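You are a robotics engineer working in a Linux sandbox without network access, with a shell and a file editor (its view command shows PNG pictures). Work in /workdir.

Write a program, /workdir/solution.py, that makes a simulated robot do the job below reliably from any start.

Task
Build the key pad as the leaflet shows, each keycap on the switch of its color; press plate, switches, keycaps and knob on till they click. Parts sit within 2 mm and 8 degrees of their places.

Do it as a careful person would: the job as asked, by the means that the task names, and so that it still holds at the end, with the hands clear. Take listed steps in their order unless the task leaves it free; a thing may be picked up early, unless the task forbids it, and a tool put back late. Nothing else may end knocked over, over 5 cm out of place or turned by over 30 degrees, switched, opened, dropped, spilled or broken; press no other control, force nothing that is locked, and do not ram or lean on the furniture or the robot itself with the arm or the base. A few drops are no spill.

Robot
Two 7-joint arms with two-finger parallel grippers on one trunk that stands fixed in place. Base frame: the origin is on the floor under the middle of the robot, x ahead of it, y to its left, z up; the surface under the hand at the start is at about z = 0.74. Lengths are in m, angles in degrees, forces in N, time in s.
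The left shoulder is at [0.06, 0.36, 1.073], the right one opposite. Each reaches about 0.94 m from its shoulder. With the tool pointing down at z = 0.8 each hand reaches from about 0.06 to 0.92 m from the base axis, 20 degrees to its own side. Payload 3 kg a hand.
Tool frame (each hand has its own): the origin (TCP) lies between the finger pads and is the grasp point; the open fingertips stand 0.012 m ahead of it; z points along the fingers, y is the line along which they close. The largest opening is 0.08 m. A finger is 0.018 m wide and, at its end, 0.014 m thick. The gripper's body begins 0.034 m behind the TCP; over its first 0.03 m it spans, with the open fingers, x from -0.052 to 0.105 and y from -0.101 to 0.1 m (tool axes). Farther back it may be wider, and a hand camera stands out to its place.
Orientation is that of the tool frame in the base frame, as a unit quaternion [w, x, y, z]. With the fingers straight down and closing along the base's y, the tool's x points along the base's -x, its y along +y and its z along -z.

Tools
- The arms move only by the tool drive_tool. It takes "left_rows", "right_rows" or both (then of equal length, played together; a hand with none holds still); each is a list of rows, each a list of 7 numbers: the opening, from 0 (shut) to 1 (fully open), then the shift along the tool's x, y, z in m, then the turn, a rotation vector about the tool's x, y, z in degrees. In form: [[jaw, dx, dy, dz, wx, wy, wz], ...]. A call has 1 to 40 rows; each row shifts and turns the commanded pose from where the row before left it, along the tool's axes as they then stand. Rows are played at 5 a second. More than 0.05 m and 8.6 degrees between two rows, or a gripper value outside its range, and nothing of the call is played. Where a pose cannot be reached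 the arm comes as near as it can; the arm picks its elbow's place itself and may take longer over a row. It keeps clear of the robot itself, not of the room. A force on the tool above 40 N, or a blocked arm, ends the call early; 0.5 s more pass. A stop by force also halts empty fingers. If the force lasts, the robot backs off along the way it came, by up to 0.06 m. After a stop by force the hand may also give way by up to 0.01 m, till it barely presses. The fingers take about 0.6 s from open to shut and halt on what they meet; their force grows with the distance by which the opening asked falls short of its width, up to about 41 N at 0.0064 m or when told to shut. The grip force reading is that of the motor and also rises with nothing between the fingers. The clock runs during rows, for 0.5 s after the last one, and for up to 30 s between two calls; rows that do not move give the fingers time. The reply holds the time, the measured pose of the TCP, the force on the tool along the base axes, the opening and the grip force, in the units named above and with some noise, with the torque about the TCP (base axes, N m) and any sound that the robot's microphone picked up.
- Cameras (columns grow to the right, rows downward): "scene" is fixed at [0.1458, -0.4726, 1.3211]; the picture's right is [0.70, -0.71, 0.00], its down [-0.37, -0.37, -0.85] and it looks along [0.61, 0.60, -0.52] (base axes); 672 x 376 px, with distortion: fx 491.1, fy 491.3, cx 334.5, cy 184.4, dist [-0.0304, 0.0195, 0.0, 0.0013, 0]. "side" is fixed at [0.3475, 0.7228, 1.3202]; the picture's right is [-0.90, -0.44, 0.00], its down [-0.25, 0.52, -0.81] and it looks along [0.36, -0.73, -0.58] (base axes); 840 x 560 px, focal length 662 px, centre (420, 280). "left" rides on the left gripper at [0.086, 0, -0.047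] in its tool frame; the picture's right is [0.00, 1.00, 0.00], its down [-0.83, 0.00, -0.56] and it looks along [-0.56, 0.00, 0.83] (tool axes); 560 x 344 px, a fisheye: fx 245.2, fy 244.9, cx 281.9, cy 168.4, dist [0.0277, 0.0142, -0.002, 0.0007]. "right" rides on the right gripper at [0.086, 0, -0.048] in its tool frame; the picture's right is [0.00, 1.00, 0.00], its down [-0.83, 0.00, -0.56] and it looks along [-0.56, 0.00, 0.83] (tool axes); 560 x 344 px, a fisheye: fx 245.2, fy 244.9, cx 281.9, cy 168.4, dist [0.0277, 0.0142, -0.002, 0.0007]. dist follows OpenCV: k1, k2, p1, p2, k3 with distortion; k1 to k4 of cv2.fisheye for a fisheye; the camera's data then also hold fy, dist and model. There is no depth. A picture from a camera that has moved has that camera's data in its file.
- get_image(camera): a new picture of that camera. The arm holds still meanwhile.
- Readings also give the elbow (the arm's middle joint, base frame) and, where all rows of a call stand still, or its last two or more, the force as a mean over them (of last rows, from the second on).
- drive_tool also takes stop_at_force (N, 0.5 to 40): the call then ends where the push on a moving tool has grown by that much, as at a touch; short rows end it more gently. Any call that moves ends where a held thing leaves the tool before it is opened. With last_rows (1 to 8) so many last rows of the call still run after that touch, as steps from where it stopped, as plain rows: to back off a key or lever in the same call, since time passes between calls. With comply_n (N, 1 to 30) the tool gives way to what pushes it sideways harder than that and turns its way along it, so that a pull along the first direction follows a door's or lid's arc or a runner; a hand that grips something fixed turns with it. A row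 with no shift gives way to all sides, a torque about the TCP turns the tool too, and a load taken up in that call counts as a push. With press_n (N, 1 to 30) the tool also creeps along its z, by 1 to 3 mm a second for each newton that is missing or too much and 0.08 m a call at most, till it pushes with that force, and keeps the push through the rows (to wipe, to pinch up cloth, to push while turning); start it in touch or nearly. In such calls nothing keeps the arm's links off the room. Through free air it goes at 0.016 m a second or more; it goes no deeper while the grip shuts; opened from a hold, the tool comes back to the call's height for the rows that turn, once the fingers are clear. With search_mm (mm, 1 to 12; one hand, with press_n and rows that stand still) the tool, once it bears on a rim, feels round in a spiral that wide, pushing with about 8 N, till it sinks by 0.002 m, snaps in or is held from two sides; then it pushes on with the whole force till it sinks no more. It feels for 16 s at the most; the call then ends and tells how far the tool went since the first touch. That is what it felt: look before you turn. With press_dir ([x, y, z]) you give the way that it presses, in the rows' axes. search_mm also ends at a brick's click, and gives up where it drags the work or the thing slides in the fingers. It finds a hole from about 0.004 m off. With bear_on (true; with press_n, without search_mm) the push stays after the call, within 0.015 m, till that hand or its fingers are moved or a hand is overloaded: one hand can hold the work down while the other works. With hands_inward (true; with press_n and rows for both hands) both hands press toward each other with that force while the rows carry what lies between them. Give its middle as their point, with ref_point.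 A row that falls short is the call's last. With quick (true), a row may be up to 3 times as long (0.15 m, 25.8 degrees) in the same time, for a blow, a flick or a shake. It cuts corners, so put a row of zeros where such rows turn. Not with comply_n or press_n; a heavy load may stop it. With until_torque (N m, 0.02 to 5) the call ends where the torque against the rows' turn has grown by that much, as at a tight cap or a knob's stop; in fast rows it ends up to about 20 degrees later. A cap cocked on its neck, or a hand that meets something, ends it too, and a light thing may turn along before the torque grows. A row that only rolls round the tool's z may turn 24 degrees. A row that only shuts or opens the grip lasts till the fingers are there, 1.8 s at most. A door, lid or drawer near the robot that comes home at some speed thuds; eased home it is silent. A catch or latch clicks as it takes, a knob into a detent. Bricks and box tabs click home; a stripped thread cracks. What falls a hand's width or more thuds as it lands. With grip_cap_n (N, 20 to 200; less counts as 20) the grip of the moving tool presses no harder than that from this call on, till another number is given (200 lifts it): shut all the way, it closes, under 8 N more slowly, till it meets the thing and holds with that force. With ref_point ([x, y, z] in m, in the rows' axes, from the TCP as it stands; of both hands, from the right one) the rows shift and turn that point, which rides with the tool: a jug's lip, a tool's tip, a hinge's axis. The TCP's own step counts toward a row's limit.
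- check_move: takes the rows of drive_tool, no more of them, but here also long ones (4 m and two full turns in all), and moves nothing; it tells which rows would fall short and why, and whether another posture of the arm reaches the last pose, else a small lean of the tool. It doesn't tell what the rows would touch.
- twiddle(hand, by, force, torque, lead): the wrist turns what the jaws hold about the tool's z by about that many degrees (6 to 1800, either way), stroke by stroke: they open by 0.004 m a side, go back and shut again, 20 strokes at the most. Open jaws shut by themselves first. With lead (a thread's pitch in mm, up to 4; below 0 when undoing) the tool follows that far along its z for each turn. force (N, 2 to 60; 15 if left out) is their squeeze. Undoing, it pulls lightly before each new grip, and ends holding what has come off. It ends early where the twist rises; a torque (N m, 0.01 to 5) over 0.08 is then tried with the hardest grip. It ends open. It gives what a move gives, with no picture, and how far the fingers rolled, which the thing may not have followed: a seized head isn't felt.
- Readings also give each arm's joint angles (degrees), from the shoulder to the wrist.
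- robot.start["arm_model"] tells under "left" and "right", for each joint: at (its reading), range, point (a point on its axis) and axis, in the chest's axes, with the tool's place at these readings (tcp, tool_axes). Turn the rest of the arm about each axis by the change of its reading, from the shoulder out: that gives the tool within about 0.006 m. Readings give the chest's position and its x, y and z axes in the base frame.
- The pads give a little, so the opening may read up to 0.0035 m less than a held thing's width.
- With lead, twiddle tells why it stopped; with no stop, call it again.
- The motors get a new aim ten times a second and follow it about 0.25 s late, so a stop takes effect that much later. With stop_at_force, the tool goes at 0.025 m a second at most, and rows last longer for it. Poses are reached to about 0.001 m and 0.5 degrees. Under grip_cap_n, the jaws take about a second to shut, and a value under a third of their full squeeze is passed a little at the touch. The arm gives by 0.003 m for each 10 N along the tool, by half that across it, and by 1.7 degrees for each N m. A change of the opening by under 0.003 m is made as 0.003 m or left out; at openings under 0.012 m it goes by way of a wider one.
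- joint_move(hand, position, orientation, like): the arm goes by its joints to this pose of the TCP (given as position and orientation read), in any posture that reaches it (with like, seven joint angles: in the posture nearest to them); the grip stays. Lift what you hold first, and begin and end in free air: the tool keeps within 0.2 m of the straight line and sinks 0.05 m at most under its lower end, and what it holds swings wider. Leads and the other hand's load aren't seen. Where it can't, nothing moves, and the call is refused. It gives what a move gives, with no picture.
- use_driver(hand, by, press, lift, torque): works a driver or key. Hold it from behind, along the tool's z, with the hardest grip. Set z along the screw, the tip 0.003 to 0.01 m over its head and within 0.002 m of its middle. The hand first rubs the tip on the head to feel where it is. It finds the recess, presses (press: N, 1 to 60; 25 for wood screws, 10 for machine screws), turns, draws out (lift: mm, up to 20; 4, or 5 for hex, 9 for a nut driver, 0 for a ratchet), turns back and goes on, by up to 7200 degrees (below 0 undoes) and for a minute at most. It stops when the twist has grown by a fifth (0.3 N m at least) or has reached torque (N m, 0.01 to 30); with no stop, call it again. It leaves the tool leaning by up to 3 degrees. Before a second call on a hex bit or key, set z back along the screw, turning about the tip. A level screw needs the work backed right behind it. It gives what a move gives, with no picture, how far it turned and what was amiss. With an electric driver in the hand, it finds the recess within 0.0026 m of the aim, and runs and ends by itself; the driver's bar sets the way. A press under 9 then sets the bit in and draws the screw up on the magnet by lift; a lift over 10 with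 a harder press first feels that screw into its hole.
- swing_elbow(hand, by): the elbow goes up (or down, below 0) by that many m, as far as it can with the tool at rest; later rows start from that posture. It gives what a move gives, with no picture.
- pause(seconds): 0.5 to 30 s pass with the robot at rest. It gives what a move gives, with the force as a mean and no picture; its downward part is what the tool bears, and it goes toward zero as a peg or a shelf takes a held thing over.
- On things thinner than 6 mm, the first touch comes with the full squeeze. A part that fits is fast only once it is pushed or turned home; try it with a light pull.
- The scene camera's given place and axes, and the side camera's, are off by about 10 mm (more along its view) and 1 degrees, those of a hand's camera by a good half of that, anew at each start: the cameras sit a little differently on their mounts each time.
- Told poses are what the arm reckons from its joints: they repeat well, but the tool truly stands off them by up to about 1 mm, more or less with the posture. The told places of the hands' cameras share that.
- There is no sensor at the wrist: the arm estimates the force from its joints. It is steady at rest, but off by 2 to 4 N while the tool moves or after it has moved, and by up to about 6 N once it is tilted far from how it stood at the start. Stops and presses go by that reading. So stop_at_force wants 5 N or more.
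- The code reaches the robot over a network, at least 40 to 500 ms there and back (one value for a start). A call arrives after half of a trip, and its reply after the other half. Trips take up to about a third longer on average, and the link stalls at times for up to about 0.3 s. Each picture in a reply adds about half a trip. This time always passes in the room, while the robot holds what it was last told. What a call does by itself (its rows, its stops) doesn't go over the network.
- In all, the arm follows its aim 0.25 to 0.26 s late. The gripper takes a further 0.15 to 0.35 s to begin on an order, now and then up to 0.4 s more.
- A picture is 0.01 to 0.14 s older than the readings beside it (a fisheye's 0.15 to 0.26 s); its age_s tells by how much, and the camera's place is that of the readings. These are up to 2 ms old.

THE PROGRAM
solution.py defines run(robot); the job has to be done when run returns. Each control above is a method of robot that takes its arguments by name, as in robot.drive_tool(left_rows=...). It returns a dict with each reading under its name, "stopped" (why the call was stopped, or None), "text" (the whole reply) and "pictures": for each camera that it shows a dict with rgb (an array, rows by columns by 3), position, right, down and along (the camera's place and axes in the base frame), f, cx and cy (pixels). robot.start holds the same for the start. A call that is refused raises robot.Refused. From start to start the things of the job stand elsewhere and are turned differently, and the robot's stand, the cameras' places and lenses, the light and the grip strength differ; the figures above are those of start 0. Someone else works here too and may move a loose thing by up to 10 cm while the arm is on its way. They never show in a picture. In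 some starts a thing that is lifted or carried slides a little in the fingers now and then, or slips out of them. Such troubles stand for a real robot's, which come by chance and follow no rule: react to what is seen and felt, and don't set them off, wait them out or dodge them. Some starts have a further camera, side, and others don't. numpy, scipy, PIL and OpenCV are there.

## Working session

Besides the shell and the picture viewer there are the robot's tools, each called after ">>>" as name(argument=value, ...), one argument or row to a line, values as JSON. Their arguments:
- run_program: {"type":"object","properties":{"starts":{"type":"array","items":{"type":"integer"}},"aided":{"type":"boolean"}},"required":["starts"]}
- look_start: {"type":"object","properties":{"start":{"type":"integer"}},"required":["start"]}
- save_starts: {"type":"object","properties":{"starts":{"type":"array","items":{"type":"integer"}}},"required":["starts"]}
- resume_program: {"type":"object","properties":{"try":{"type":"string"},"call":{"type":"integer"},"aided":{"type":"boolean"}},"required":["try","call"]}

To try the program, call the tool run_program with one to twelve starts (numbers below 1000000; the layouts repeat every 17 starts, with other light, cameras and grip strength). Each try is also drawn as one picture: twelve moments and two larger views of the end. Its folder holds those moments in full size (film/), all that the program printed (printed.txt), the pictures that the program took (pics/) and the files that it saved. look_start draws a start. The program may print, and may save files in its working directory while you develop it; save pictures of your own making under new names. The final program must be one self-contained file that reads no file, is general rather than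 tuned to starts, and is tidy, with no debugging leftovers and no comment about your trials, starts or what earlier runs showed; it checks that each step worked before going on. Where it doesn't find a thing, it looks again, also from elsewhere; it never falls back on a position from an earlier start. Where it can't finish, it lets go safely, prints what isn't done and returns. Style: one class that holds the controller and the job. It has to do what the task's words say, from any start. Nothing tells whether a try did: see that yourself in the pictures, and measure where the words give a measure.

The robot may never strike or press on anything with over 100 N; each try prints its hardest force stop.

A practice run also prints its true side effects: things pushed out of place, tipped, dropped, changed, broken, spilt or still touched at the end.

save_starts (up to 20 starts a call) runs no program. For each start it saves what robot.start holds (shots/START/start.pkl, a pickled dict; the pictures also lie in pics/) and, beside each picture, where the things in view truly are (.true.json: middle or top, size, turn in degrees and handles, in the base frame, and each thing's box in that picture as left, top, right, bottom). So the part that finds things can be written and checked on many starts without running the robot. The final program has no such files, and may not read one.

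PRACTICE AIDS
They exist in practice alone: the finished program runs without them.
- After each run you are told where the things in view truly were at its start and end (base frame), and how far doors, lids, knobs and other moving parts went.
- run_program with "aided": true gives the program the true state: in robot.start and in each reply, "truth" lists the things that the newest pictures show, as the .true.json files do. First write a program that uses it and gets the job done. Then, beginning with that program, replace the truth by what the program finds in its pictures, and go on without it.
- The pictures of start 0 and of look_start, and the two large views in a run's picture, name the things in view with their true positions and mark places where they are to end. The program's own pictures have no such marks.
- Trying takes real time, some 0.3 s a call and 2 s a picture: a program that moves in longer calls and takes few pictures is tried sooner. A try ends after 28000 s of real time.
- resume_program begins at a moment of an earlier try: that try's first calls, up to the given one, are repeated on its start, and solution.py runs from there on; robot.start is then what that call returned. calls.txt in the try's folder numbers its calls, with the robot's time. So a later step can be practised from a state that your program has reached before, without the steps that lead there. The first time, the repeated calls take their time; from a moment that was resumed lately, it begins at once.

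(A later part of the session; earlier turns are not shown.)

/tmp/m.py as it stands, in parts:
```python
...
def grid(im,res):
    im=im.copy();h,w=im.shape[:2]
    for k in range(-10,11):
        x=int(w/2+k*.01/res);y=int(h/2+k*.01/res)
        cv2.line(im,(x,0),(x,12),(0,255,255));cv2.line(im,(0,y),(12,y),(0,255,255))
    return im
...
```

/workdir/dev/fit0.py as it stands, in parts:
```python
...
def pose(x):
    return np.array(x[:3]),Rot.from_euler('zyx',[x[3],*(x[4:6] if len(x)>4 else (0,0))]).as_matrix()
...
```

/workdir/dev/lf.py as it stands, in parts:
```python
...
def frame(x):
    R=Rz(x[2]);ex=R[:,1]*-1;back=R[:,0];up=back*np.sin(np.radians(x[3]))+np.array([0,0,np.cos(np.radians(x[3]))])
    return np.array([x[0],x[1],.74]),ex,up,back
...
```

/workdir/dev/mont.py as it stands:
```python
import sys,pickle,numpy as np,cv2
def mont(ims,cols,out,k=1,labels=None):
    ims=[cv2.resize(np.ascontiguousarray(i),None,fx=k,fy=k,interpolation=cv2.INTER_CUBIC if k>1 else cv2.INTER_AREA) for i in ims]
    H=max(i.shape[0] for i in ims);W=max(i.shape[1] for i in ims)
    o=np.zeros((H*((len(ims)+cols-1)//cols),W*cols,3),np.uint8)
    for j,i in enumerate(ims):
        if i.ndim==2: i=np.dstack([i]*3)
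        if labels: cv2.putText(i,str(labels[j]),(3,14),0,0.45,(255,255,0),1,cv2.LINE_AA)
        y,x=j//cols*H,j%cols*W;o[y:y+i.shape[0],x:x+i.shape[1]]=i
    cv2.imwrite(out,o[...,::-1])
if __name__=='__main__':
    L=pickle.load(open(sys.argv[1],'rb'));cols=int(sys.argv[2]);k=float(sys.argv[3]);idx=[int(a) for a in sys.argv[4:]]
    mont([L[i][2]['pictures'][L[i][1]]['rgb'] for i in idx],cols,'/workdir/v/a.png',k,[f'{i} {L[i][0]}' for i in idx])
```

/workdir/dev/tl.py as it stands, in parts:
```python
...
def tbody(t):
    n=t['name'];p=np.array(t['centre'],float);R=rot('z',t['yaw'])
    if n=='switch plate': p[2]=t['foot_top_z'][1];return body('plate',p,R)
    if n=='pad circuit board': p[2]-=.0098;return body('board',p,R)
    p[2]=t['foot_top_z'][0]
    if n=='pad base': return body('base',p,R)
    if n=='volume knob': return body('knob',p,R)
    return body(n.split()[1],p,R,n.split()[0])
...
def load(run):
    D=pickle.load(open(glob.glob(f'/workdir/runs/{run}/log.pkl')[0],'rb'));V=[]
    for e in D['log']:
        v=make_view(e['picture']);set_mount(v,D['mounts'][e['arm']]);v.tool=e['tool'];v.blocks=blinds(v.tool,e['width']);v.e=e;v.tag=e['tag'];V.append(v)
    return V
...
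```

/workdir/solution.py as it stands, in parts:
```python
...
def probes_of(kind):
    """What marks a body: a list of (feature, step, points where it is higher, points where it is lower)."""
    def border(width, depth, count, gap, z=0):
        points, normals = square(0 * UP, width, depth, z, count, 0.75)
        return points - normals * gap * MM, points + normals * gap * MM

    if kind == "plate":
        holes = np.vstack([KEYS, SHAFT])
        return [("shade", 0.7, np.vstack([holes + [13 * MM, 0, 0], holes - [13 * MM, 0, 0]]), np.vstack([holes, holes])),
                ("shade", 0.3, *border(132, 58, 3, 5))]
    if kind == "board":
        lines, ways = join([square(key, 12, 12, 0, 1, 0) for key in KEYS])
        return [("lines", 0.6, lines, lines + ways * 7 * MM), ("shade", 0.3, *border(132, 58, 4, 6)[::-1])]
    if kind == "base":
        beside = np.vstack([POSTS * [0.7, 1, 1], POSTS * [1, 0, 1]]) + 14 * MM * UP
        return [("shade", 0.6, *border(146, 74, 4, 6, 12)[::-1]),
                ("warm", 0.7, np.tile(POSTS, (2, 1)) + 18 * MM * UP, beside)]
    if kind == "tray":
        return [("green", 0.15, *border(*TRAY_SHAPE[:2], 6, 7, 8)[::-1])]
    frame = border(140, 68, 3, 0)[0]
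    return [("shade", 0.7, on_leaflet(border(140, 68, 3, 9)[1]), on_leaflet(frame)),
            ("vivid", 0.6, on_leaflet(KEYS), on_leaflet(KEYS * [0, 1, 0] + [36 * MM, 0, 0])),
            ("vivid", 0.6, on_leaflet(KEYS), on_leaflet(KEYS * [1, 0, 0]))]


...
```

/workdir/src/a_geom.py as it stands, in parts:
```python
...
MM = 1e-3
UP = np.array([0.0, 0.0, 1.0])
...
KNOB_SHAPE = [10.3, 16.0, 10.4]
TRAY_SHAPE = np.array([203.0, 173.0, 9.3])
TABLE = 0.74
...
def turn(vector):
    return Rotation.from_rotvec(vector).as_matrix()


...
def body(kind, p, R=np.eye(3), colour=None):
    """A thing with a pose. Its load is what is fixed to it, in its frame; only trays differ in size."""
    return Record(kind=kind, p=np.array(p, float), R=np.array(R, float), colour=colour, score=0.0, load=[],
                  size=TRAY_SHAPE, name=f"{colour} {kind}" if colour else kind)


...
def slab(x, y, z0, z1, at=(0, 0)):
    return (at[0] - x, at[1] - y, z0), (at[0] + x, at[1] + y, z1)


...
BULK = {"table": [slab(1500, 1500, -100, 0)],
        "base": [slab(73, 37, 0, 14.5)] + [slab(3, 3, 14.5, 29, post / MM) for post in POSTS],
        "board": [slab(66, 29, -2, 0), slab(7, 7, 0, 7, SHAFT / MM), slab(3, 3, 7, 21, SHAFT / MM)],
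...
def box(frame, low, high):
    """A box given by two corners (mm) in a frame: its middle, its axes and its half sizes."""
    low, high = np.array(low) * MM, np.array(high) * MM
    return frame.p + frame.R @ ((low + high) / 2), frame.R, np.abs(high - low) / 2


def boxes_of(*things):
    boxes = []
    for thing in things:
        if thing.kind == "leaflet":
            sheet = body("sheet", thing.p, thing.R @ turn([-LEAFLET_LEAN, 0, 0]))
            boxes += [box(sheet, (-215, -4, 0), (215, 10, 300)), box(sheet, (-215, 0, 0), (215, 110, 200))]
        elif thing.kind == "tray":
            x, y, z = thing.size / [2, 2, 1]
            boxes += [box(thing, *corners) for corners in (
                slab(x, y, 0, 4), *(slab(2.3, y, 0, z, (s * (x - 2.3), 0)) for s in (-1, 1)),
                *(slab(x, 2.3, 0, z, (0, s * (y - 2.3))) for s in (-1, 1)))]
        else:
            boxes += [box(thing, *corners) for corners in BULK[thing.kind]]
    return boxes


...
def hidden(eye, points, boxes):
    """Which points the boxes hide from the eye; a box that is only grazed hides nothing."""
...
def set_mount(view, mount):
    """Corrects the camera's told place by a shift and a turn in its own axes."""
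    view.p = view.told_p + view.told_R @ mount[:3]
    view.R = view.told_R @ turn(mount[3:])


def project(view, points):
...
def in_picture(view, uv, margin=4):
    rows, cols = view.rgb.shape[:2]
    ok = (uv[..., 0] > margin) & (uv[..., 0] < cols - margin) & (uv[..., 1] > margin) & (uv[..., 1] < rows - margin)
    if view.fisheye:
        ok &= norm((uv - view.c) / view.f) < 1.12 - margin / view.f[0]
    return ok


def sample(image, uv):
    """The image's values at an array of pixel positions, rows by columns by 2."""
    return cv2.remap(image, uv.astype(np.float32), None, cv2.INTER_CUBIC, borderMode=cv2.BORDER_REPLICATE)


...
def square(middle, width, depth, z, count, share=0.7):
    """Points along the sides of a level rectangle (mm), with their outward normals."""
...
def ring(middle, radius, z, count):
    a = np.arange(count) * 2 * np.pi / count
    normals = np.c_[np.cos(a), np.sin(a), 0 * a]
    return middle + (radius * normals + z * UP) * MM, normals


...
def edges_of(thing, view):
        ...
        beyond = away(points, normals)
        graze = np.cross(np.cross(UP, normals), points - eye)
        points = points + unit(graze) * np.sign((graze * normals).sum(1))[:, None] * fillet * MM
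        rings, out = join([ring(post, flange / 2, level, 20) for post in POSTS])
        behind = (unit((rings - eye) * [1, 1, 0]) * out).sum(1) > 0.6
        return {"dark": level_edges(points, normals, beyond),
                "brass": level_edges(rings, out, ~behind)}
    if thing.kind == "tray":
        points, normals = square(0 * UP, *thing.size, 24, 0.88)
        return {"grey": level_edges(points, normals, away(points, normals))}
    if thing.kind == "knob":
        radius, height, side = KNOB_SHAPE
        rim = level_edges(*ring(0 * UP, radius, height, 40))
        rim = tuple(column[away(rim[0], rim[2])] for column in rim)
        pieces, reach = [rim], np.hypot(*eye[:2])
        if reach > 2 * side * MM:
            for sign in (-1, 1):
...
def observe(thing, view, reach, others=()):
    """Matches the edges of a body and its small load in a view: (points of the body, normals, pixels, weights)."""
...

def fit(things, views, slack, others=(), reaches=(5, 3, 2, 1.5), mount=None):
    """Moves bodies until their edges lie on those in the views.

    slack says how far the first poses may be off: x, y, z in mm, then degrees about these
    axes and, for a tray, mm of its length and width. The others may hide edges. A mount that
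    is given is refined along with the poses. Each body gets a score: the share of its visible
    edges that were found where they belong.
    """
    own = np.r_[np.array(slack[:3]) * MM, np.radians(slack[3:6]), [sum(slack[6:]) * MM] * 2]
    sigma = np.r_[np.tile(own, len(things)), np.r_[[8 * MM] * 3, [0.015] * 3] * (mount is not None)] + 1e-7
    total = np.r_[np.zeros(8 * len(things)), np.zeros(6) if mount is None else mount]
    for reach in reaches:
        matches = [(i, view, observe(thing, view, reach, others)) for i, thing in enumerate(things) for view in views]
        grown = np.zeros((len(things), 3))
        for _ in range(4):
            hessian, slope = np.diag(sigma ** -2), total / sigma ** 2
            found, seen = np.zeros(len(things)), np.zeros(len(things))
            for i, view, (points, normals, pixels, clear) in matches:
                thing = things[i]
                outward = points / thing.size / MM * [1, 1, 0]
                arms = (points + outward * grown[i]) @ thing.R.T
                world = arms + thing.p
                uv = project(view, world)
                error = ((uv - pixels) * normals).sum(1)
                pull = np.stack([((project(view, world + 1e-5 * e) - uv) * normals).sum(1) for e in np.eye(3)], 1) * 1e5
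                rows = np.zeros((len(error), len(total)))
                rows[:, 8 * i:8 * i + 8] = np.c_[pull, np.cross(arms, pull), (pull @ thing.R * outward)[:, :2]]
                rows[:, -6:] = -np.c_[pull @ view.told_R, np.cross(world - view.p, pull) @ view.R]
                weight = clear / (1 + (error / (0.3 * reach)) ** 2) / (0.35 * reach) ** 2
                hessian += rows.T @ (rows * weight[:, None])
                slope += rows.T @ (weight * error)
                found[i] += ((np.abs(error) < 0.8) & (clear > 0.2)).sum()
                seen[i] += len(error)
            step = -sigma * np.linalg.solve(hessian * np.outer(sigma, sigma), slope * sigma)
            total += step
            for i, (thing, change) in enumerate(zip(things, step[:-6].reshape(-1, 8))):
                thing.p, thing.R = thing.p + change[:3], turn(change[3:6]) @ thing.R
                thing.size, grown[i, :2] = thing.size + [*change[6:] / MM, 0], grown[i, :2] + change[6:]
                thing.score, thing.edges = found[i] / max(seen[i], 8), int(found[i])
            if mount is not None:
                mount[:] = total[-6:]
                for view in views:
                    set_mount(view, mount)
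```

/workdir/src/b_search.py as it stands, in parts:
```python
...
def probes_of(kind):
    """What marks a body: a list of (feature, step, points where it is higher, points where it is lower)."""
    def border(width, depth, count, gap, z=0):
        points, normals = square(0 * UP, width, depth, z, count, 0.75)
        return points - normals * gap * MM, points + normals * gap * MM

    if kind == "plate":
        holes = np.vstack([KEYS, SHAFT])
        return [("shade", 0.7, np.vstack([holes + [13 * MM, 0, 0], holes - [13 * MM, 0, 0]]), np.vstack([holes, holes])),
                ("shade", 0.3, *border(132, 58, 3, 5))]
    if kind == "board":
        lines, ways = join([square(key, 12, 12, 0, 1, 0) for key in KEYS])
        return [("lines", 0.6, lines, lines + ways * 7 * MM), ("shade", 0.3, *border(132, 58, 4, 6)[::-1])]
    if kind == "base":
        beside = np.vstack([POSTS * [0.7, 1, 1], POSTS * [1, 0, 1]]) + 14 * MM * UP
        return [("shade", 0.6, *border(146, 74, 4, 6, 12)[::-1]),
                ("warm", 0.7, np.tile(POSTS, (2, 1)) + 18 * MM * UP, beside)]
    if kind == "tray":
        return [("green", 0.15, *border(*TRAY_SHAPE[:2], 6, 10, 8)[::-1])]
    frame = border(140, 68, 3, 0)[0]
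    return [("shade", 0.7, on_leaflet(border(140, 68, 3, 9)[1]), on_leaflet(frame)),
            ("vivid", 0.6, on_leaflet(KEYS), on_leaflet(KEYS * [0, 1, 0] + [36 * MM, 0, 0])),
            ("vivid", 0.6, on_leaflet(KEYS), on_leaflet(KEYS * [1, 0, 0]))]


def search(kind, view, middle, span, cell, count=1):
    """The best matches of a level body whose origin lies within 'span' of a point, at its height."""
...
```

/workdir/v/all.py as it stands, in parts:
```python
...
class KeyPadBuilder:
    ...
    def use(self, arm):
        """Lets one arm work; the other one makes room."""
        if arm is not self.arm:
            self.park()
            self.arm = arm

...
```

```bash
cd /workdir && cat src/e_move.py src/f_look.py dev/logged.py dev/tl.py dev/x18.py dev/fake.py
```

```text
# ---------------------------------------------------------------------------- the robot and its job

class KeyPadBuilder:
    """Controls the robot and builds the key pad. A step that goes wrong raises RuntimeError."""

    def __init__(self, robot):
        self.robot = robot
        self.readings = dict(robot.start)
        self.arms = [describe_arm(name, robot.start) for name in ("left", "right")]
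        self.arm = self.builder = self.arms[0]
        self.things = {"table": body("table", TABLE * UP)}
        self.colours = []
        self.clicks = 0

    # ------------------------------------------------------------------------ moving

    def tool(self):
        w, x, y, z = self.readings[self.arm.name + "_orientation"]
        return body("tool", self.readings[self.arm.name + "_position"], Rotation.from_quat([x, y, z, w]).as_matrix())

    def width(self):
        return self.readings[self.arm.name + "_gripper_width"]

    def force(self):
        name = self.arm.name
        return np.array(self.readings.get(name + "_mean force", self.readings[name + "_ft_force"]))

    def play(self, poses, rest, **options):
        """Drives the hand through the poses, then rests for some rows; tells whether a force stopped it."""
        rows, last = [], self.tool()
        for pose in poses + [poses[-1] if poses else last] * rest:
            step = relative(pose, last)
            rows.append([self.arm.jaw, *step.p.tolist(), *np.degrees(turn_of(step.R)).tolist()])
            last = pose
        for first in range(0, len(rows), 40):
            self.readings = self.robot.drive_tool(**{self.arm.name + "_rows": rows[first:first + 40]}, **options)
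            self.clicks += sum(line.startswith("heard") and ("snap" in line or "click" in line)
                               for line in self.readings["text"].splitlines())
            stopped = self.readings["stopped"]
            if stopped and "left the tool" in stopped:
                self.note_loss()
            if stopped:
                return True
        return False

    def note_loss(self):
        """The held part has left the fingers: it is to be looked for under them."""
        if self.arm.held:
            part = placed(self.arm.held, self.tool())
            part.p[2] = self.floor_at(part.p)
            self.things[part.name], self.arm.held = body(part.kind, part.p, colour=part.colour), None
            raise RuntimeError(f"the {part.name} has slipped out of the fingers")

    def go(self, goal, step=10 * MM, rest=2, **options):
        """A short straight move. It is made in whole millimetres, as the arm rounds its aim to them."""
        start = self.tool()
        R = goal.R if norm(turn_of(start.R.T @ goal.R)) > 0.007 else start.R
        end = body("tool", start.p + np.round(goal.p - start.p, 3), R)
        return self.play(between(self.arm, start, end, step, 6), rest, **options)

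    def shift(self, way, **options):
        tool = self.tool()
        return self.go(body("tool", tool.p + way, tool.R), **options)

    def set_jaw(self, opening, rest=5):
        self.arm.jaw = float(np.clip(opening / OPENING, 0, 1))
        self.play([], rest)

    def obstacles(self, *but):
        return stack(boxes_of(*(part for thing in self.things.values() for part in with_load(thing)
                                if part.name not in but)))

    def in_reach(self, arm, pose, obstacles, stretch=STRETCH):
        """Whether an arm can take a pose, with its links and the gripper's body clear of everything."""
        stand = posture(arm, pose)
        return (stand.stretch < stretch and arm.twist[0] + 8 < stand.twist < arm.twist[1] - 8
                and clearance([box(pose, *corners) for corners in HAND_BULK] + stand.links, obstacles, 5 * MM) > 4 * MM)

    def is_free(self, pose, obstacles, stretch=STRETCH):
        """Whether the hand can pass a pose, with room to spare for its fingers and what they hold."""
        boxes = finger_boxes(pose, self.width(), max(self.width(), self.arm.jaw * OPENING))
        if self.arm.held:
            boxes += boxes_of(placed(self.arm.held, pose))
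        return clearance(boxes, obstacles, 7 * MM) > 6 * MM and self.in_reach(self.arm, pose, obstacles, stretch)

    def travel(self, goal, rest=4):
        """Goes up as far as is needed, across, and down to a pose."""
        arm, start, obstacles = self.arm, self.tool(), self.obstacles()
        for level in np.arange(min(start.p[2], goal.p[2]), PARK[2] + 0.05, 8 * MM):
            a, b = (body("tool", [*pose.p[:2], max(pose.p[2], level)], pose.R) for pose in (start, goal))
            if all(self.is_free(pose, obstacles, STRETCH + 0.012) for pose in between(arm, a, b, 10 * MM, 6)[::-1]):
                break
        else:
            raise RuntimeError("there is no free way for the hand")
        poses, step = [], (0.015 if arm.held else 0.035)
        for first, last in ((start, a), (a, b), (b, goal)):
            if norm(last.p - first.p) > 1e-4 or first is a:
                poses += between(arm, first, last, step, 7.5) + [last]
        if self.play(poses, rest - 1):
            raise RuntimeError("the hand has met something on its way")
        miss = relative(self.tool(), goal)
        if norm(miss.p) > 6 * MM or norm(turn_of(miss.R)) > 0.05:
            raise RuntimeError("the hand has not reached its aim")

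    def park(self):
        self.travel(body("tool", PARK * [1, self.arm.side, 1], TOOL_DOWN), rest=2)

    def use(self, arm):
        """Lets one arm work; the other one makes room."""
        if arm is not self.arm:
            self.park()
            self.arm = arm

    # ------------------------------------------------------------------------ looking

    def hand_view(self, picture):
        view, tool = make_view(picture), self.tool()
        set_mount(view, self.arm.mount)
        view.tool, view.blocks = tool, blinds(tool, self.width())
        self.arm.view = view
        return view

    def look(self):
        return self.hand_view(self.robot.get_image(camera=self.arm.name)["pictures"][self.arm.name])

    def fixed_views(self):
        return [make_view(self.robot.get_image(camera=name)["pictures"][name])
                for name in ("scene", "side") if name in self.robot.start["pictures"]]

    def would_see(self, pose, points):
        """The share of the points that the hand's camera would show from a pose."""
        view = Record(**vars(self.arm.view))
        camera = placed(relative(body("camera", view.p, view.R), view.tool), pose)
        view.p, view.R = camera.p, camera.R
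        blocks = blinds(pose, self.width()) + (boxes_of(placed(self.arm.held, pose)) if self.arm.held else [])
        return np.mean(in_picture(view, project(view, points), 12) & ~hidden(view.p, points, blocks))

    def view(self, point, at, yaw=None, lean=(0, 0, 0)):
        """Takes a picture with a point at a place (mm) in the tool's frame, or as near to that as can be."""
        yaw = yaw_and_lean(self.tool().R)[0] if yaw is None else yaw
        obstacles, inward = self.obstacles(), unit((self.arm.shoulder - point) * [1, 1, 0])
        points = ring(point, 12, 0, 6)[0]
        changes = product((0, 15, -15, 30, -30, 60, -60, 90, -90, 135, -135, 180), (0, 10, 20, 40, 70), (0, 15, 30, 50, 80, 120))
        for swing, up, back in sorted(changes, key=lambda change: abs(change[0]) + change[1] * 1.5 + change[2] * 1.2):
            R = pointing(yaw + swing) @ turn(np.radians(lean))
            pose = body("tool", point - R @ np.array(at) * MM + (up * UP + back * inward) * MM, R)
            if self.is_free(pose, obstacles) and self.would_see(pose, points) == 1:
                self.travel(pose)
                return self.look()
        raise RuntimeError("there is no place to look from")

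    def others(self, *but):
        """The known things that can hide part of another."""
        return [part for name, thing in self.things.items() if name not in but and thing.kind != "table"
                for part in with_load(thing)] + ([placed(self.arm.held, self.tool())] if self.arm.held else [])

    def survey(self):
        """Finds the leaflet, the trays and the large parts in the first pictures."""
        views = [make_view(self.robot.start["pictures"][name]) for name in ("scene", "side")
                 if name in self.robot.start["pictures"]]
        for self.arm in self.arms:
            views.append(self.hand_view(self.robot.start["pictures"][self.arm.name]))
        self.things["leaflet"] = max((search("leaflet", view, *ROOM)[0] for view in views), key=lambda m: m.score)
        for kind in ("base", "board", "plate"):
            self.things[kind] = max((search(kind, view, ROOM[0] + LEVELS[kind] * UP, *ROOM[1:])[0] for view in views[-2:]),
                                    key=lambda m: m.score)
        for self.arm in self.arms:
            trays = [tray for tray in search("tray", self.arm.view, *ROOM, count=2)]
            self.things[self.arm.name + " tray"] = max(trays, key=lambda tray: tray.p[1] * self.arm.side)
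        self.builder = min(self.arms, key=lambda arm: norm(arm.shoulder - self.things["base"].p))
        self.arm = self.arms[self.builder is self.arms[0]]
        self.use(self.builder)

    def calibrate(self, name):
        """Finds how the hand's camera sits on its mount, from views all round one thing."""
        arm, thing = self.arm, self.things[name]
        at = np.array([45, 0, 115 if thing.kind == "tray" else 70])
        yaw = yaw_of(unit(np.array([thing.p - arm.shoulder] * 3)).T)
        views = [self.view(thing.p, at, yaw)]
        thing = search(thing.kind, views[0], thing.p, (0.11, 0.11), 2 * MM)[0]
        slack = (8, 8, 8, 1, 1, 4)
        fit([thing], views, slack, reaches=(8, 5, 3, 2))
        self.things[name] = thing
        for swing, lean in ((20, (0, 0, 0)), (75, (0, 0, 0)), (110, (18, 0, 0)), (180, (0, 0, 0)), (140, (-18, -15, 0))):
            views.append(self.view(thing.p, at, yaw - arm.side * swing, lean))
            fit([thing], views, slack, reaches=(8, 5, 3, 2, 1.5), mount=arm.mount)
        arm.calibrated = True
        return views


import pickle,time
np.set_printoptions(suppress=True,linewidth=170,precision=2)
def tbody(t):
    n=t['name'];p=np.array(t['centre'],float);R=rot('z',t['yaw'])
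    if n=='switch plate': p[2]=t['foot_top_z'][1];return body('plate',p,R)
    if n=='pad circuit board': p[2]-=.0098;return body('board',p,R)
    p[2]=t['foot_top_z'][0]
    if n=='pad base': return body('base',p,R)
    if n=='volume knob': return body('knob',p,R)
    return body(n.split()[1],p,R,n.split()[0])
def show(b,tag=''): print('  ',tag,b.name,b.p*1e3,'yaw %.1f tilt %.1f score %.2f'%(yaw_of(b.R),tilt_of(b.R),b.score),flush=True)
class Logged(KeyPadBuilder):
    def __init__(s,robot):
        super().__init__(robot);s.log=[];s.truth={};s.tag='';s.note(robot.start)
    def note(s,r):
        for t in r.get('truth',[]) or []: s.truth[tbody(t).name]=t
    def look(s):
        r=s.robot.get_image(camera=s.arm.name);s.note(r);pic=r['pictures'][s.arm.name]
        s.log.append(dict(tag=s.tag,arm=s.arm.name,picture=pic,tool=s.tool(),width=s.width(),mount=s.arm.mount.copy(),truth=dict(s.truth),
            things=pickle.loads(pickle.dumps(s.things)),held=pickle.loads(pickle.dumps(s.arm.held)),t=s.readings['t']))
        return s.hand_view(pic)
    def save(s): pickle.dump(dict(log=s.log,mounts={a.name:a.mount for a in s.arms}),open('log.pkl','wb'))
"""dev helpers: load the sources, draw overlays"""
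import sys,pickle,glob,json,time
sys.path.insert(0,'/workdir/dev')
from mont import mont
open('/workdir/v/all.py','w').write(''.join(open(_f).read() for _f in sorted(glob.glob('/workdir/src/[a-y]_*.py'))));exec(compile(''.join(open(_f).read() for _f in sorted(glob.glob('/workdir/src/[a-y]_*.py'))),'/workdir/v/all.py','exec'))
np.set_printoptions(suppress=True,linewidth=170,precision=3)
def logview(e,mount=None):
    tag,h,r=e[:3];v=make_view(r['pictures'][h])
    if mount is not None:set_mount(v,mount)
    if h+'_position' in r:
        q=r[h+'_orientation'];v.tool=body('tool',r[h+'_position'],Rotation.from_quat([q[1],q[2],q[3],q[0]]).as_matrix())
        v.blocks=blinds(v.tool,r[h+'_gripper_width'])
    return v
def overlay(v,things,k=4,size=None,reach=1.5,gamma=.7):
    things=things if isinstance(things,list) else [things]
    im=cv2.resize((255*v.rgb**gamma).astype(np.uint8),None,fx=k,fy=k,interpolation=cv2.INTER_CUBIC)
    for t in things:
        P,n,q,w=observe(t,v,reach);uv=project(v,P@t.R.T+t.p)
        for a,b,c,m in zip(uv,q,w,n):
            good=abs((a-b)@m)<.8 and c>.2
            cv2.circle(im,tuple(np.round((a+.5)*k-.5).astype(int).tolist()),1,(0,255,255) if good else (255,0,255),-1)
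    if size:
        u=(project(v,things[0].p+things[0].R@UP*.007)*k).astype(int);s=int(size*k//2)
        im=np.pad(im,((s,s),(s,s),(0,0)));u=np.clip(u,0,[im.shape[1]-2*s,im.shape[0]-2*s]);im=im[u[1]:u[1]+2*s,u[0]:u[0]+2*s]
    return np.ascontiguousarray(im)
def tbody(t):
    n=t['name'];p=np.array(t['centre'],float);R=rot('z',t['yaw'])
    if n=='switch plate': p[2]=t['foot_top_z'][1];return body('plate',p,R)
    if n=='pad circuit board': p[2]-=.0098;return body('board',p,R)
    p[2]=t['foot_top_z'][0]
    if n=='pad base': return body('base',p,R)
    if n=='volume knob': return body('knob',p,R)
    return body(n.split()[1],p,R,n.split()[0])
M3=np.array([-4.899e-3,-1.869e-3,5.58e-3,*np.radians([-0.304,0.303,-0.637])])
def rect(v,c,size,cell,z,g=.7):
    n=(np.array(size)/cell).astype(int);X,Y=np.meshgrid(c[0]+(np.arange(n[0])-n[0]/2)*cell,c[1]-(np.arange(n[1])-n[1]/2)*cell)
    uv=project(v,np.dstack([X,Y,X*0+z]));return (255*np.clip(sample(v.rgb,uv),0,1)**g*in_picture(v,uv)[...,None]).astype(np.uint8)
def truths(files):
    T={}
    for f in files:
        for t in json.load(open(f))['things']: T[t['name']]=t
    return T
def start(i):
    s=pickle.load(open(f'/workdir/shots/{i}/start.pkl','rb'));V={}
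    for c,p in s['pictures'].items():
        V[c]=logview(('',c,s)) if c in('left','right') else make_view(p)
    return s,V,truths(glob.glob(f'/workdir/shots/{i}/pics/*.true.json'))
def load(run):
    D=pickle.load(open(glob.glob(f'/workdir/runs/{run}/log.pkl')[0],'rb'));V=[]
    for e in D['log']:
        v=make_view(e['picture']);set_mount(v,D['mounts'][e['arm']]);v.tool=e['tool'];v.blocks=blinds(v.tool,e['width']);v.e=e;v.tag=e['tag'];V.append(v)
    return V
def u8(v): return (v.rgb*255).astype(np.uint8)
def run(robot):
    s=Logged(robot)
    try: go(s)
    finally: s.save()
def go(s):
    s.survey()
    for b in s.things.values(): show(b)
    s.tag='cal';s.calibrate('plate');show(s.things['plate']);print(s.truth['plate'],s.arm.mount[:3]*1e3,np.degrees(s.arm.mount[3:]))
    for k in ('board','base'):
        s.tag=k;s.view(s.things[k].p,(45,0,100));b=tbody(s.truth[k]);s.things[k]=b
        s.view(b.p,(45,30,60),yaw_of(b.R));s.view(b.p,(20,-30,60))
    s.tag='leaflet';l=s.things['leaflet'];c=l.p+l.R@on_leaflet(np.zeros((1,3)))[0]
    s.view(c,(-20,0,110),yaw_of(l.R)+90)
    h=s.arms[s.builder is s.arms[0]];s.use(h);s.tag='cal';s.calibrate(h.name+' tray');show(s.things[h.name+' tray']);print(s.arm.mount[:3]*1e3,np.degrees(s.arm.mount[3:]))
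    for n,t in s.truth.items():
        if tbody(t).kind in('switch','keycap','knob'): s.things[n]=tbody(t)
    rng=np.random.default_rng(int(s.things['base'].p[0]*1e4))
    for n in ['knob']+list(rng.choice([n for n in s.things if 'switch' in n or 'keycap' in n],4,replace=False)):
        s.tag=n;p=s.things[n].p
        try: s.view(p,(55,35,50),rng.uniform(-180,180));s.view(p,(25,-30,45))
        except RuntimeError as e: print(n,e)
    s.park()
"""A stand-in robot that only follows rows: for dry runs of the planning."""
from tl import *
class Fake:
    Refused=KeyError
    def __init__(s,i): s.start=pickle.load(open(f'/workdir/shots/{i}/start.pkl','rb'));s.r=dict(s.start);s.r['t']=0;s.calls=0
    def drive_tool(s,**kw):
        s.r=dict(s.r);s.calls+=1
        for h in('left','right'):
            if h+'_rows' not in kw: continue
            q=s.r[h+'_orientation'];R=Rotation.from_quat([*q[1:],q[0]]).as_matrix();p=np.array(s.r[h+'_position'])
            assert 1<=len(kw[h+'_rows'])<=40
            for row in kw[h+'_rows']:
                assert norm(np.array(row[1:4]))<=.05 and norm(np.array(row[4:]))<=8.6,row
                p=p+R@row[1:4];R=R@turn(np.radians(row[4:]));s.r['t']+=.2
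            q=Rotation.from_matrix(R).as_quat();s.r[h+'_position']=p;s.r[h+'_orientation']=[q[3],*q[:3]];s.r[h+'_gripper_width']=row[0]*.08
        s.r['text']='';s.r['stopped']=None;return s.r
```

```bash
cd /workdir && cat dev/t_cal.py dev/t_cal2.py dev/t_tray.py && cat shots/1/pics/*left*.true.json | head -c 2500; ls shots/1/pics runs/021_start1 runs/021_start1/pics | head -80
```

```text
from tl import *
from scipy.optimize import least_squares
for s in sys.argv[1:]:
    V=load(f'021_start{s}');H=V[13:];arm=H[0].e['arm'];T=H[-1].e['truth'];m0=pickle.load(open(f'/workdir/runs/021_start{s}/log.pkl','rb'))['mounts'][arm]
    P=[tbody(t) for n,t in T.items() if ('switch' in n or 'keycap' in n) and t['tilt']==0 and t['foot_top_z'][0]>.743 and (s,n)!=('4','blue keycap')]
    P0=np.array([p.p for p in P]);m=m0.copy();tray=H[-1].e['things'][arm+' tray']
    fit(P,H,(2,2,2,.01,.01,3),mount=m);fit(P,H,(2,2,2,.01,.01,3),mount=m,reaches=(3,2,1.5))
    D=(np.array([p.p for p in P])-P0)*1e3
    print(s,'dmount',(m-m0)[:3]*1e3,np.degrees(m-m0)[3:],'err mean',D.mean(0),'sd',D.std(0),'scores',np.round([p.score for p in P],2))
    fit([tray],H,(3,3,3,.01,.01,2));O=[(v,observe(tray,v,2)) for v in H]
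    def res(x):
        R=rot('z',x[2])@tray.R;return np.concatenate([(((project(v,(p*[x[4]/208,x[5]/178,1])@R.T+tray.p+np.array([x[0],x[1],x[3]])*MM)-q)*n).sum(1)*np.sqrt(w)) for v,(p,n,q,w) in O])
    r=least_squares(res,[0,0,0,0,208,178],loss='cauchy',f_scale=.4);print('   tray',r.x[4:],'top-floor',(tray.p[2]*1e3+10+r.x[3])-(744+D[:,2].mean()),'score %.2f'%tray.score,np.median(abs(r.fun)))
from tl import *
for s in sys.argv[1:]:
  V=load(f'021_start{s}')
  for H,kind in ((V[13:19],'tray'),(V[:6],'grey')):
    arm=H[0].e['arm'];m=np.zeros(6);th=H[0].e['things'][arm+' tray'];slack=(8,8,8,1,1,4,15);sc=[]
    if kind=='tray':
        for v in H:set_mount(v,m)
    th=search('tray',H[0],th.p,(.03,.03),.002)[0]
    fit([th],H[:1],(8,8,.1,.1,.1,4,15),reaches=(16,12,8,5,3,2));sc.append(th.score)
    for k in range(2,7):
        if kind=='tray':set_mount(H[k-1],m)
        fit([th],H[:k],slack,reaches=(12,8,5,3,2,1.5),mount=m if kind=='tray' else None);sc.append(th.score)
    print(s,arm,kind,np.round(sc,2),m[:3]*1e3,np.degrees(m[3:]),th.p*1e3,th.size)
from tl import *
for i in map(int,sys.argv[1:]):
    s,V,T=start(i);out=f'{i:2d} '
    for c,sg in (('left',1),('right',-1)):
        t=max(search('tray',V[c],*ROOM,count=2),key=lambda t:t.p[1]*sg);s0=t.score
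        fit([t],[V[c]],(10,10,.01,.01,.01,4,15),reaches=(12,8,5,3,2,1.5));out+='| %.2f %.2f %s %s %.0f '%(s0,t.score,(t.p[:2]*1e3).round(),t.size[:2].round(),wrap(yaw_of(t.R),180))
    print(out)
{"time_s": 0.0, "things": [{"name": "pad base", "centre": [0.735, -0.081, 0.754], "size": [0.146, 0.074, 0.029], "yaw": -10.0, "tilt": 0, "foot_top_z": [0.74, 0.769], "box": [107, 140, 152, 207]}, {"name": "pad circuit board", "centre": [0.626, -0.395, 0.765], "size": [0.132, 0.058, 0.023], "yaw": 86.0, "tilt": 7, "foot_top_z": [0.746, 0.784], "box": [0, 122, 37, 155]}, {"name": "switch plate", "centre": [0.745, -0.33, 0.757], "size": [0.132, 0.058, 0.003], "yaw": 86.0, "tilt": 0, "foot_top_z": [0.756, 0.759], "box": [31, 170, 74, 193]}, {"name": "red switch", "centre": [0.722, 0.029, 0.752], "size": [0.016, 0.016, 0.015], "yaw": 130.0, "tilt": 0, "foot_top_z": [0.744, 0.759], "box": [169, 165, 181, 177]}, {"name": "yellow switch", "centre": [0.8, 0.136, 0.752], "size": [0.016, 0.016, 0.015], "yaw": 57.0, "tilt": 0, "foot_top_z": [0.744, 0.759], "box": [231, 198, 240, 207]}, {"name": "blue switch", "centre": [0.748, 0.153, 0.752], "size": [0.016, 0.016, 0.015], "yaw": -152.0, "tilt": 0, "foot_top_z": [0.744, 0.759], "box": [235, 177, 247, 187]}, {"name": "green switch", "centre": [0.785, 0.037, 0.752], "size": [0.016, 0.016, 0.015], "yaw": 90.0, "tilt": 0, "foot_top_z": [0.744, 0.759], "box": [182, 192, 191, 200]}, {"name": "orange switch", "centre": [0.791, 0.172, 0.752], "size": [0.016, 0.016, 0.015], "yaw": 42.0, "tilt": 1, "foot_top_z": [0.744, 0.759], "box": [249, 194, 259, 204]}, {"name": "purple switch", "centre": [0.785, 0.081, 0.752], "size": [0.016, 0.016, 0.015], "yaw": 90.0, "tilt": 0, "foot_top_z": [0.744, 0.759], "box": [203, 192, 212, 201]}, {"name": "red keycap",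 "centre": [0.699, 0.084, 0.749], "size": [0.018, 0.018, 0.01], "yaw": 31.0, "tilt": 0, "foot_top_z": [0.744, 0.754], "box": [194, 153, 207, 166]}, {"name": "yellow keycap", "centre": [0.638, 0.125, 0.749], "size": [0.018, 0.018, 0.01], "yaw": 90.0, "tilt": 0, "foot_top_z": [0.744, 0.754], "box": [211, 120, 225, 132]}, {"name": "blue keycap", "centre": [0.638, 0.037, 0.749], "size": [0.018, 0.018, 0.01], "yaw": 90.0, "tilt": 0, "foot_top_z": [0.744, 0.754], "box": [162, 123, 176, 135]}, {"name": "green keycap", "centre": [0.638, 0.081, 0.749], "size": [0.018, 0.018, 0.01], "yaw": 90.0, "tilt": 0, "foot_top_z": [0.744, 0.754], "box": [186, 122, 199, 134]}, {"name": "orange keycap", "centre": [0.631, 0.165, 0.749], "size": [0.018, 0.018, 0.01], "yaw": 70.0, "tilt": 0, "foot_top_z": [0.744, 0.754], "box": [236, 115, 249, 129]}, {"name": "purple keycap", "centre": [0.73, -0.005, 0.745],runs/021_start1:
calls.txt
film
film.png
log.pkl
pics
printed.txt
solution.py

runs/021_start1/pics:
000_left.json
000_left.png
000_right.json
000_right.png
000_scene.json
000_scene.png
000_side.json
000_side.png
004_right.json
004_right.png
007_right.json
007_right.png
009_right.json
009_right.png
012_right.json
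012_right.png
014_right.json
014_right.png
017_right.json
017_right.png
019_right.json
019_right.png
022_right.json
022_right.png
024_right.json
024_right.png
027_right.json
027_right.png
029_right.json
029_right.png
032_right.json
032_right.png
035_right.json
035_right.png
039_left.json
039_left.png
042_left.json
042_left.png
045_left.json
045_left.png
047_left.json
047_left.png
050_left.json
050_left.png
052_left.json
052_left.png
055_left.json
055_left.png
057_left.json
057_left.png
060_left.json
060_left.png
062_left.json
062_left.png
065_left.json
065_left.png
069_left.json
069_left.png
072_left.json
072_left.png
074_left.json
074_left.png
077_left.json
077_left.png
079_left.json
079_left.png

shots/1/pics:
000_left.json
000_left.png
```

View /workdir/start0/pics/000_side.png

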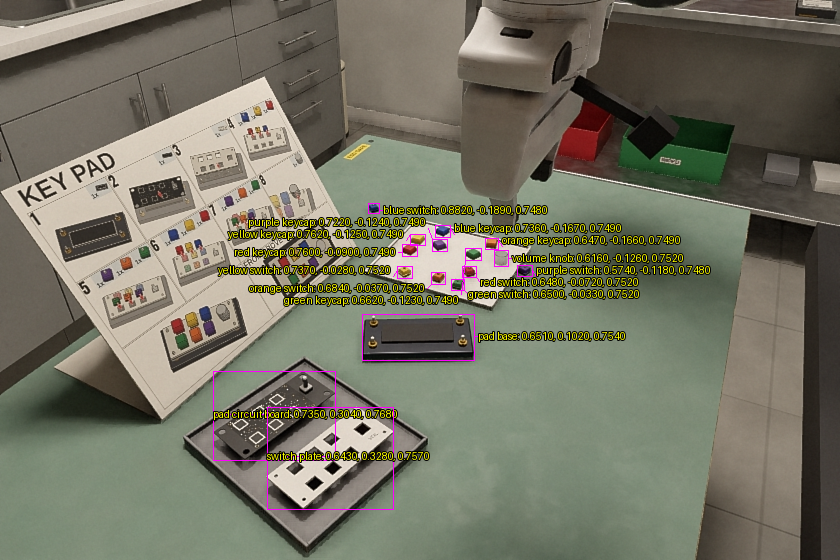

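```bash
cd /workdir && python3 - <<'E'
import re
s=open('src/a_geom.py').read()
s=s.replace('TRAY_SHAPE = np.array([203.0, 173.0, 9.3])','TRAY_SHAPE = [209.2, 179.2, 9.2]')
s=s.replace('''    """A thing with a pose. Its load is what is fixed to it, in its frame; only trays differ in size."""
    return Record(kind=kind, p=np.array(p, float), R=np.array(R, float), colour=colour, score=0.0, load=[],
                  size=TRAY_SHAPE, name=f"{colour} {kind}" if colour else kind)''','''    """A thing with a pose. Its load is what is fixed to it, given in its frame."""
    return Record(kind=kind, p=np.array(p, float), R=np.array(R, float), colour=colour, score=0.0, edges=0, load=[],
                  name=f"{colour} {kind}" if colour else kind)''')
s=s.replace('''        elif thing.kind == "tray":
            x, y, z = thing.size / [2, 2, 1]
            boxes += [box(thing, *corners) for corners in (
                slab(x, y, 0, 4), *(slab(2.3, y, 0, z, (s * (x - 2.3), 0)) for s in (-1, 1)),
                *(slab(x, 2.3, 0, z, (0, s * (y - 2.3))) for s in (-1, 1)))]
''','')
s=s.replace('''        "base": [slab(73''','''        "tray": [slab(104.6, 89.6, 0, 4)] + [slab(2.3, 89.6, 0, 9.2, (s * 102.3, 0)) for s in (-1, 1)]
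                + [slab(104.6, 2.3, 0, 9.2, (0, s * 87.3)) for s in (-1, 1)],
        "base": [slab(73''')
s=s.replace('square(0 * UP, *thing.size, 24, 0.88)','square(0 * UP, *TRAY_SHAPE, 24, 0.88)')
i=s.index('def fit(')
s=s[:i]+'''def fit(things, views, slack, others=(), reaches=(5, 3, 2, 1.5), mount=None):
    """Moves bodies until their edges lie on those in the views.

    slack says how far the first poses may be off: x, y, z in mm, then degrees about these
    axes. The others may hide edges. A mount that is given is refined along with the poses.
    Each body gets a score: the share of its visible edges that were found where they belong.
    """
    own = np.r_[np.array(slack[:3]) * MM, np.radians(slack[3:])]
    sigma = np.r_[np.tile(own, len(things)), np.r_[[8 * MM] * 3, [0.015] * 3] * (mount is not None)] + 1e-7
    total = np.r_[np.zeros(6 * len(things)), np.zeros(6) if mount is None else mount]
    for reach in reaches:
        matches = [(i, view, observe(thing, view, reach, others)) for i, thing in enumerate(things) for view in views]
        for _ in range(4):
            hessian, slope = np.diag(sigma ** -2), total / sigma ** 2
            found, seen = np.zeros(len(things)), np.zeros(len(things))
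            for i, view, (points, normals, pixels, clear) in matches:
                arms = points @ things[i].R.T
                world = arms + things[i].p
                uv, *near = project(view, world + 1e-5 * np.eye(4, 3, -1)[:, None])
                error = ((uv - pixels) * normals).sum(1)
                pull = ((near - uv) * normals).sum(2).T * 1e5
                rows = np.zeros((len(error), len(total)))
                rows[:, 6 * i:6 * i + 6] = np.c_[pull, np.cross(arms, pull)]
                rows[:, -6:] = -np.c_[pull @ view.told_R, np.cross(world - view.p, pull) @ view.R]
                weight = clear / (1 + (error / (0.3 * reach)) ** 2) / (0.35 * reach) ** 2
                hessian += rows.T @ (rows * weight[:, None])
                slope += rows.T @ (weight * error)
                found[i] += ((np.abs(error) < 0.8) & (clear > 0.2)).sum()
                seen[i] += len(error)
            step = -sigma * np.linalg.solve(hessian * np.outer(sigma, sigma), slope * sigma)
            total += step
            for i, (thing, change) in enumerate(zip(things, step[:-6].reshape(-1, 6))):
                thing.p, thing.R = thing.p + change[:3], turn(change[3:]) @ thing.R
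                thing.score, thing.edges = found[i] / max(seen[i], 8), int(found[i])
            if mount is not None:
                mount[:] = total[-6:]
                for view in views:
                    set_mount(view, mount)
'''
open('src/a_geom.py','w').write(s)
s=open('src/b_search.py').read()
s=s.replace('border(*TRAY_SHAPE[:2], 6, 10, 8)','border(*TRAY_SHAPE[:2], 6, 7, 8)')
open('src/b_search.py','w').write(s)
E
cat > dev/t_cal2.py <<'E'
from tl import *
for s in sys.argv[1:]:
  V=load(f'021_start{s}')
  for H,kind in ((V[13:19],'tray'),(V[:6],'grey')):
    arm=H[0].e['arm'];m=np.zeros(6);th=H[0].e['things'][arm+' tray'];slack=(8,8,8,1,1,4);sc=[]
    if kind=='tray':
        for v in H:set_mount(v,m)
    th=search('tray',H[0],[*th.p[:2],TABLE],(.03,.03),.002)[0]
    fit([th],H[:1],(8,8,8,1,1,4),reaches=(16,12,8,5,3,2));sc.append(th.score)
    for k in range(2,7):
        if kind=='tray':set_mount(H[k-1],m)
        fit([th],H[:k],slack,reaches=(12,8,5,3,2,1.5),mount=m if kind=='tray' else None);sc.append(th.score)
    print(s,arm,kind,np.round(sc,2),m[:3]*1e3,np.degrees(m[3:]),th.p*1e3)
E
cd dev && time python3 t_cal2.py 1 4 7 10 15 16
```

```text
1 left tray [0.97 0.96 0.96 0.96 0.96 0.96] [ 2.562 -5.511 -0.804] [-0.359  0.288  0.813] [709.939  95.285 739.927]
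1 right grey [1.   0.99 0.94 0.91 0.89 0.84] [0. 0. 0.] [0. 0. 0.] [ 700.495 -327.29   742.082]
4 left tray [0.91 0.92 0.93 0.93 0.95 0.94] [-5.9   -2.876 -2.345] [-0.056  0.449 -0.247] [658.785  -5.575 739.927]
4 right grey [0.96 0.97 0.98 0.97 0.98 0.96] [0. 0. 0.] [0. 0. 0.] [ 660.917 -404.609  742.215]
7 left tray [1.   0.99 0.98 0.97 0.96 0.96] [ 1.49   1.882 -7.344] [ 0.018  0.106 -0.102] [710.829  44.663 739.339]
7 right grey [0.96 0.97 0.96 0.97 0.95 0.94] [0. 0. 0.] [0. 0. 0.] [ 709.729 -364.581  741.765]
10 left tray [0.98 0.98 0.95 0.96 0.96 0.96] [ 5.406 -1.219 -5.797] [ 0.155  0.367 -0.44 ] [711.     94.243 739.945]
10 right grey [0.94 0.92 0.87 0.88 0.86 0.85] [0. 0. 0.] [0. 0. 0.] [ 708.333 -307.997  742.839]
15 right tray [0.94 0.93 0.94 0.94 0.94 0.93] [ 5.835  0.355 -0.555] [ 0.033  0.137 -0.134] [689.809 -95.733 738.588]
15 left grey [0.96 0.99 0.97 0.97 0.97 0.98] [0. 0. 0.] [0. 0. 0.] [688.774 315.181 743.103]
16 left tray [0.97 0.94 0.94 0.93 0.92 0.92] [ -3.571  -0.285 -19.653] [-0.258  0.448 -0.772] [659.774  45.729 740.   ]
16 right grey [0.92 0.95 0.96 0.96 0.94 0.91] [0. 0. 0.] [0. 0. 0.] [ 658.128 -367.746  741.732]
real	0m4.398s
user	0m4.050s
sys	0m0.248s
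```

```bash
cd /workdir/dev && cat > t_col.py <<'E'
from tl import *
import matplotlib; matplotlib.use('Agg'); import matplotlib.pyplot as plt
fig,ax=plt.subplots(2,3,figsize=(15,9))
for a,s in zip(ax.ravel(),(1,4,7,10,15,16)):
    V=load(f'021_start{s}')[13:];T=V[-1].e['truth']
    m=np.zeros(6);arm=V[0].e['arm'];th=V[0].e['things'][arm+' tray']
    for v in V:set_mount(v,m)
    th=search('tray',V[0],[*th.p[:2],TABLE],(.03,.03),.002)[0];fit([th],V[:1],(8,8,8,1,1,4),reaches=(16,12,8,5,3,2))
    for k in range(2,7): set_mount(V[k-1],m);fit([th],V[:k],(8,8,8,1,1,4),reaches=(12,8,5,3,2,1.5),mount=m)
    for v in V:set_mount(v,m)
    D=pickle.load(open(f'/workdir/runs/021_start{s}/log.pkl','rb'));D['mounts'][arm]=m;pickle.dump(D,open(f'/workdir/runs/021_start{s}/log.pkl','wb'))
    def ch(c): c=c/c.max(1,keepdims=True);return c[:,0]-(c[:,1]+c[:,2])/2,(c[:,1]-c[:,2])*.866
    for v in V:
        P=[tbody(t) for n,t in T.items() if t['tilt']==0 and ('switch' in n or 'keycap' in n or 'knob' in n)]
        for p in P:
            pts=(ring(0*UP,5.3,11,8)[0] if p.kind=='switch' else np.vstack([ring(0*UP,4,9.9,4)[0],ring(0*UP,4,4,4)[0]]))@p.R.T+p.p
            uv=project(v,pts);k=in_picture(v,uv)&~hidden(v.p,pts,v.blocks+boxes_of(*[q for q in P if q is not p]))
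            if p.kind=='switch':k&=((pts-p.p)@(v.p-p.p)*1>0)
            if k.any(): a.scatter(*ch(sample(v.rgb,uv[k][None])[0]),s=3,c=p.colour or 'k')
        for pts,c in ((square(0*UP,195,165,4,4)[0],'gray'),(square(0*UP,250,220,0,4)[0],'cyan')):
            pts=pts@th.R.T+th.p;uv=project(v,pts);k=in_picture(v,uv)&~hidden(v.p,pts,v.blocks)
            if k.any(): a.scatter(*ch(sample(v.rgb,uv[k][None])[0]),s=3,c=c)
    a.set_xlim(-1,1);a.set_ylim(-1,1);a.grid();a.set_facecolor('#ddd')
plt.tight_layout();plt.savefig('/workdir/v/col.png',dpi=75)
E
python3 t_col.py
```

```text
Traceback (most recent call last):
  File "/workdir/dev/t_col.py", line 2, in <module>
    import matplotlib; matplotlib.use('Agg'); import matplotlib.pyplot as plt
    ^^^^^^^^^^^^^^^^^
ModuleNotFoundError: No module named 'matplotlib'
```

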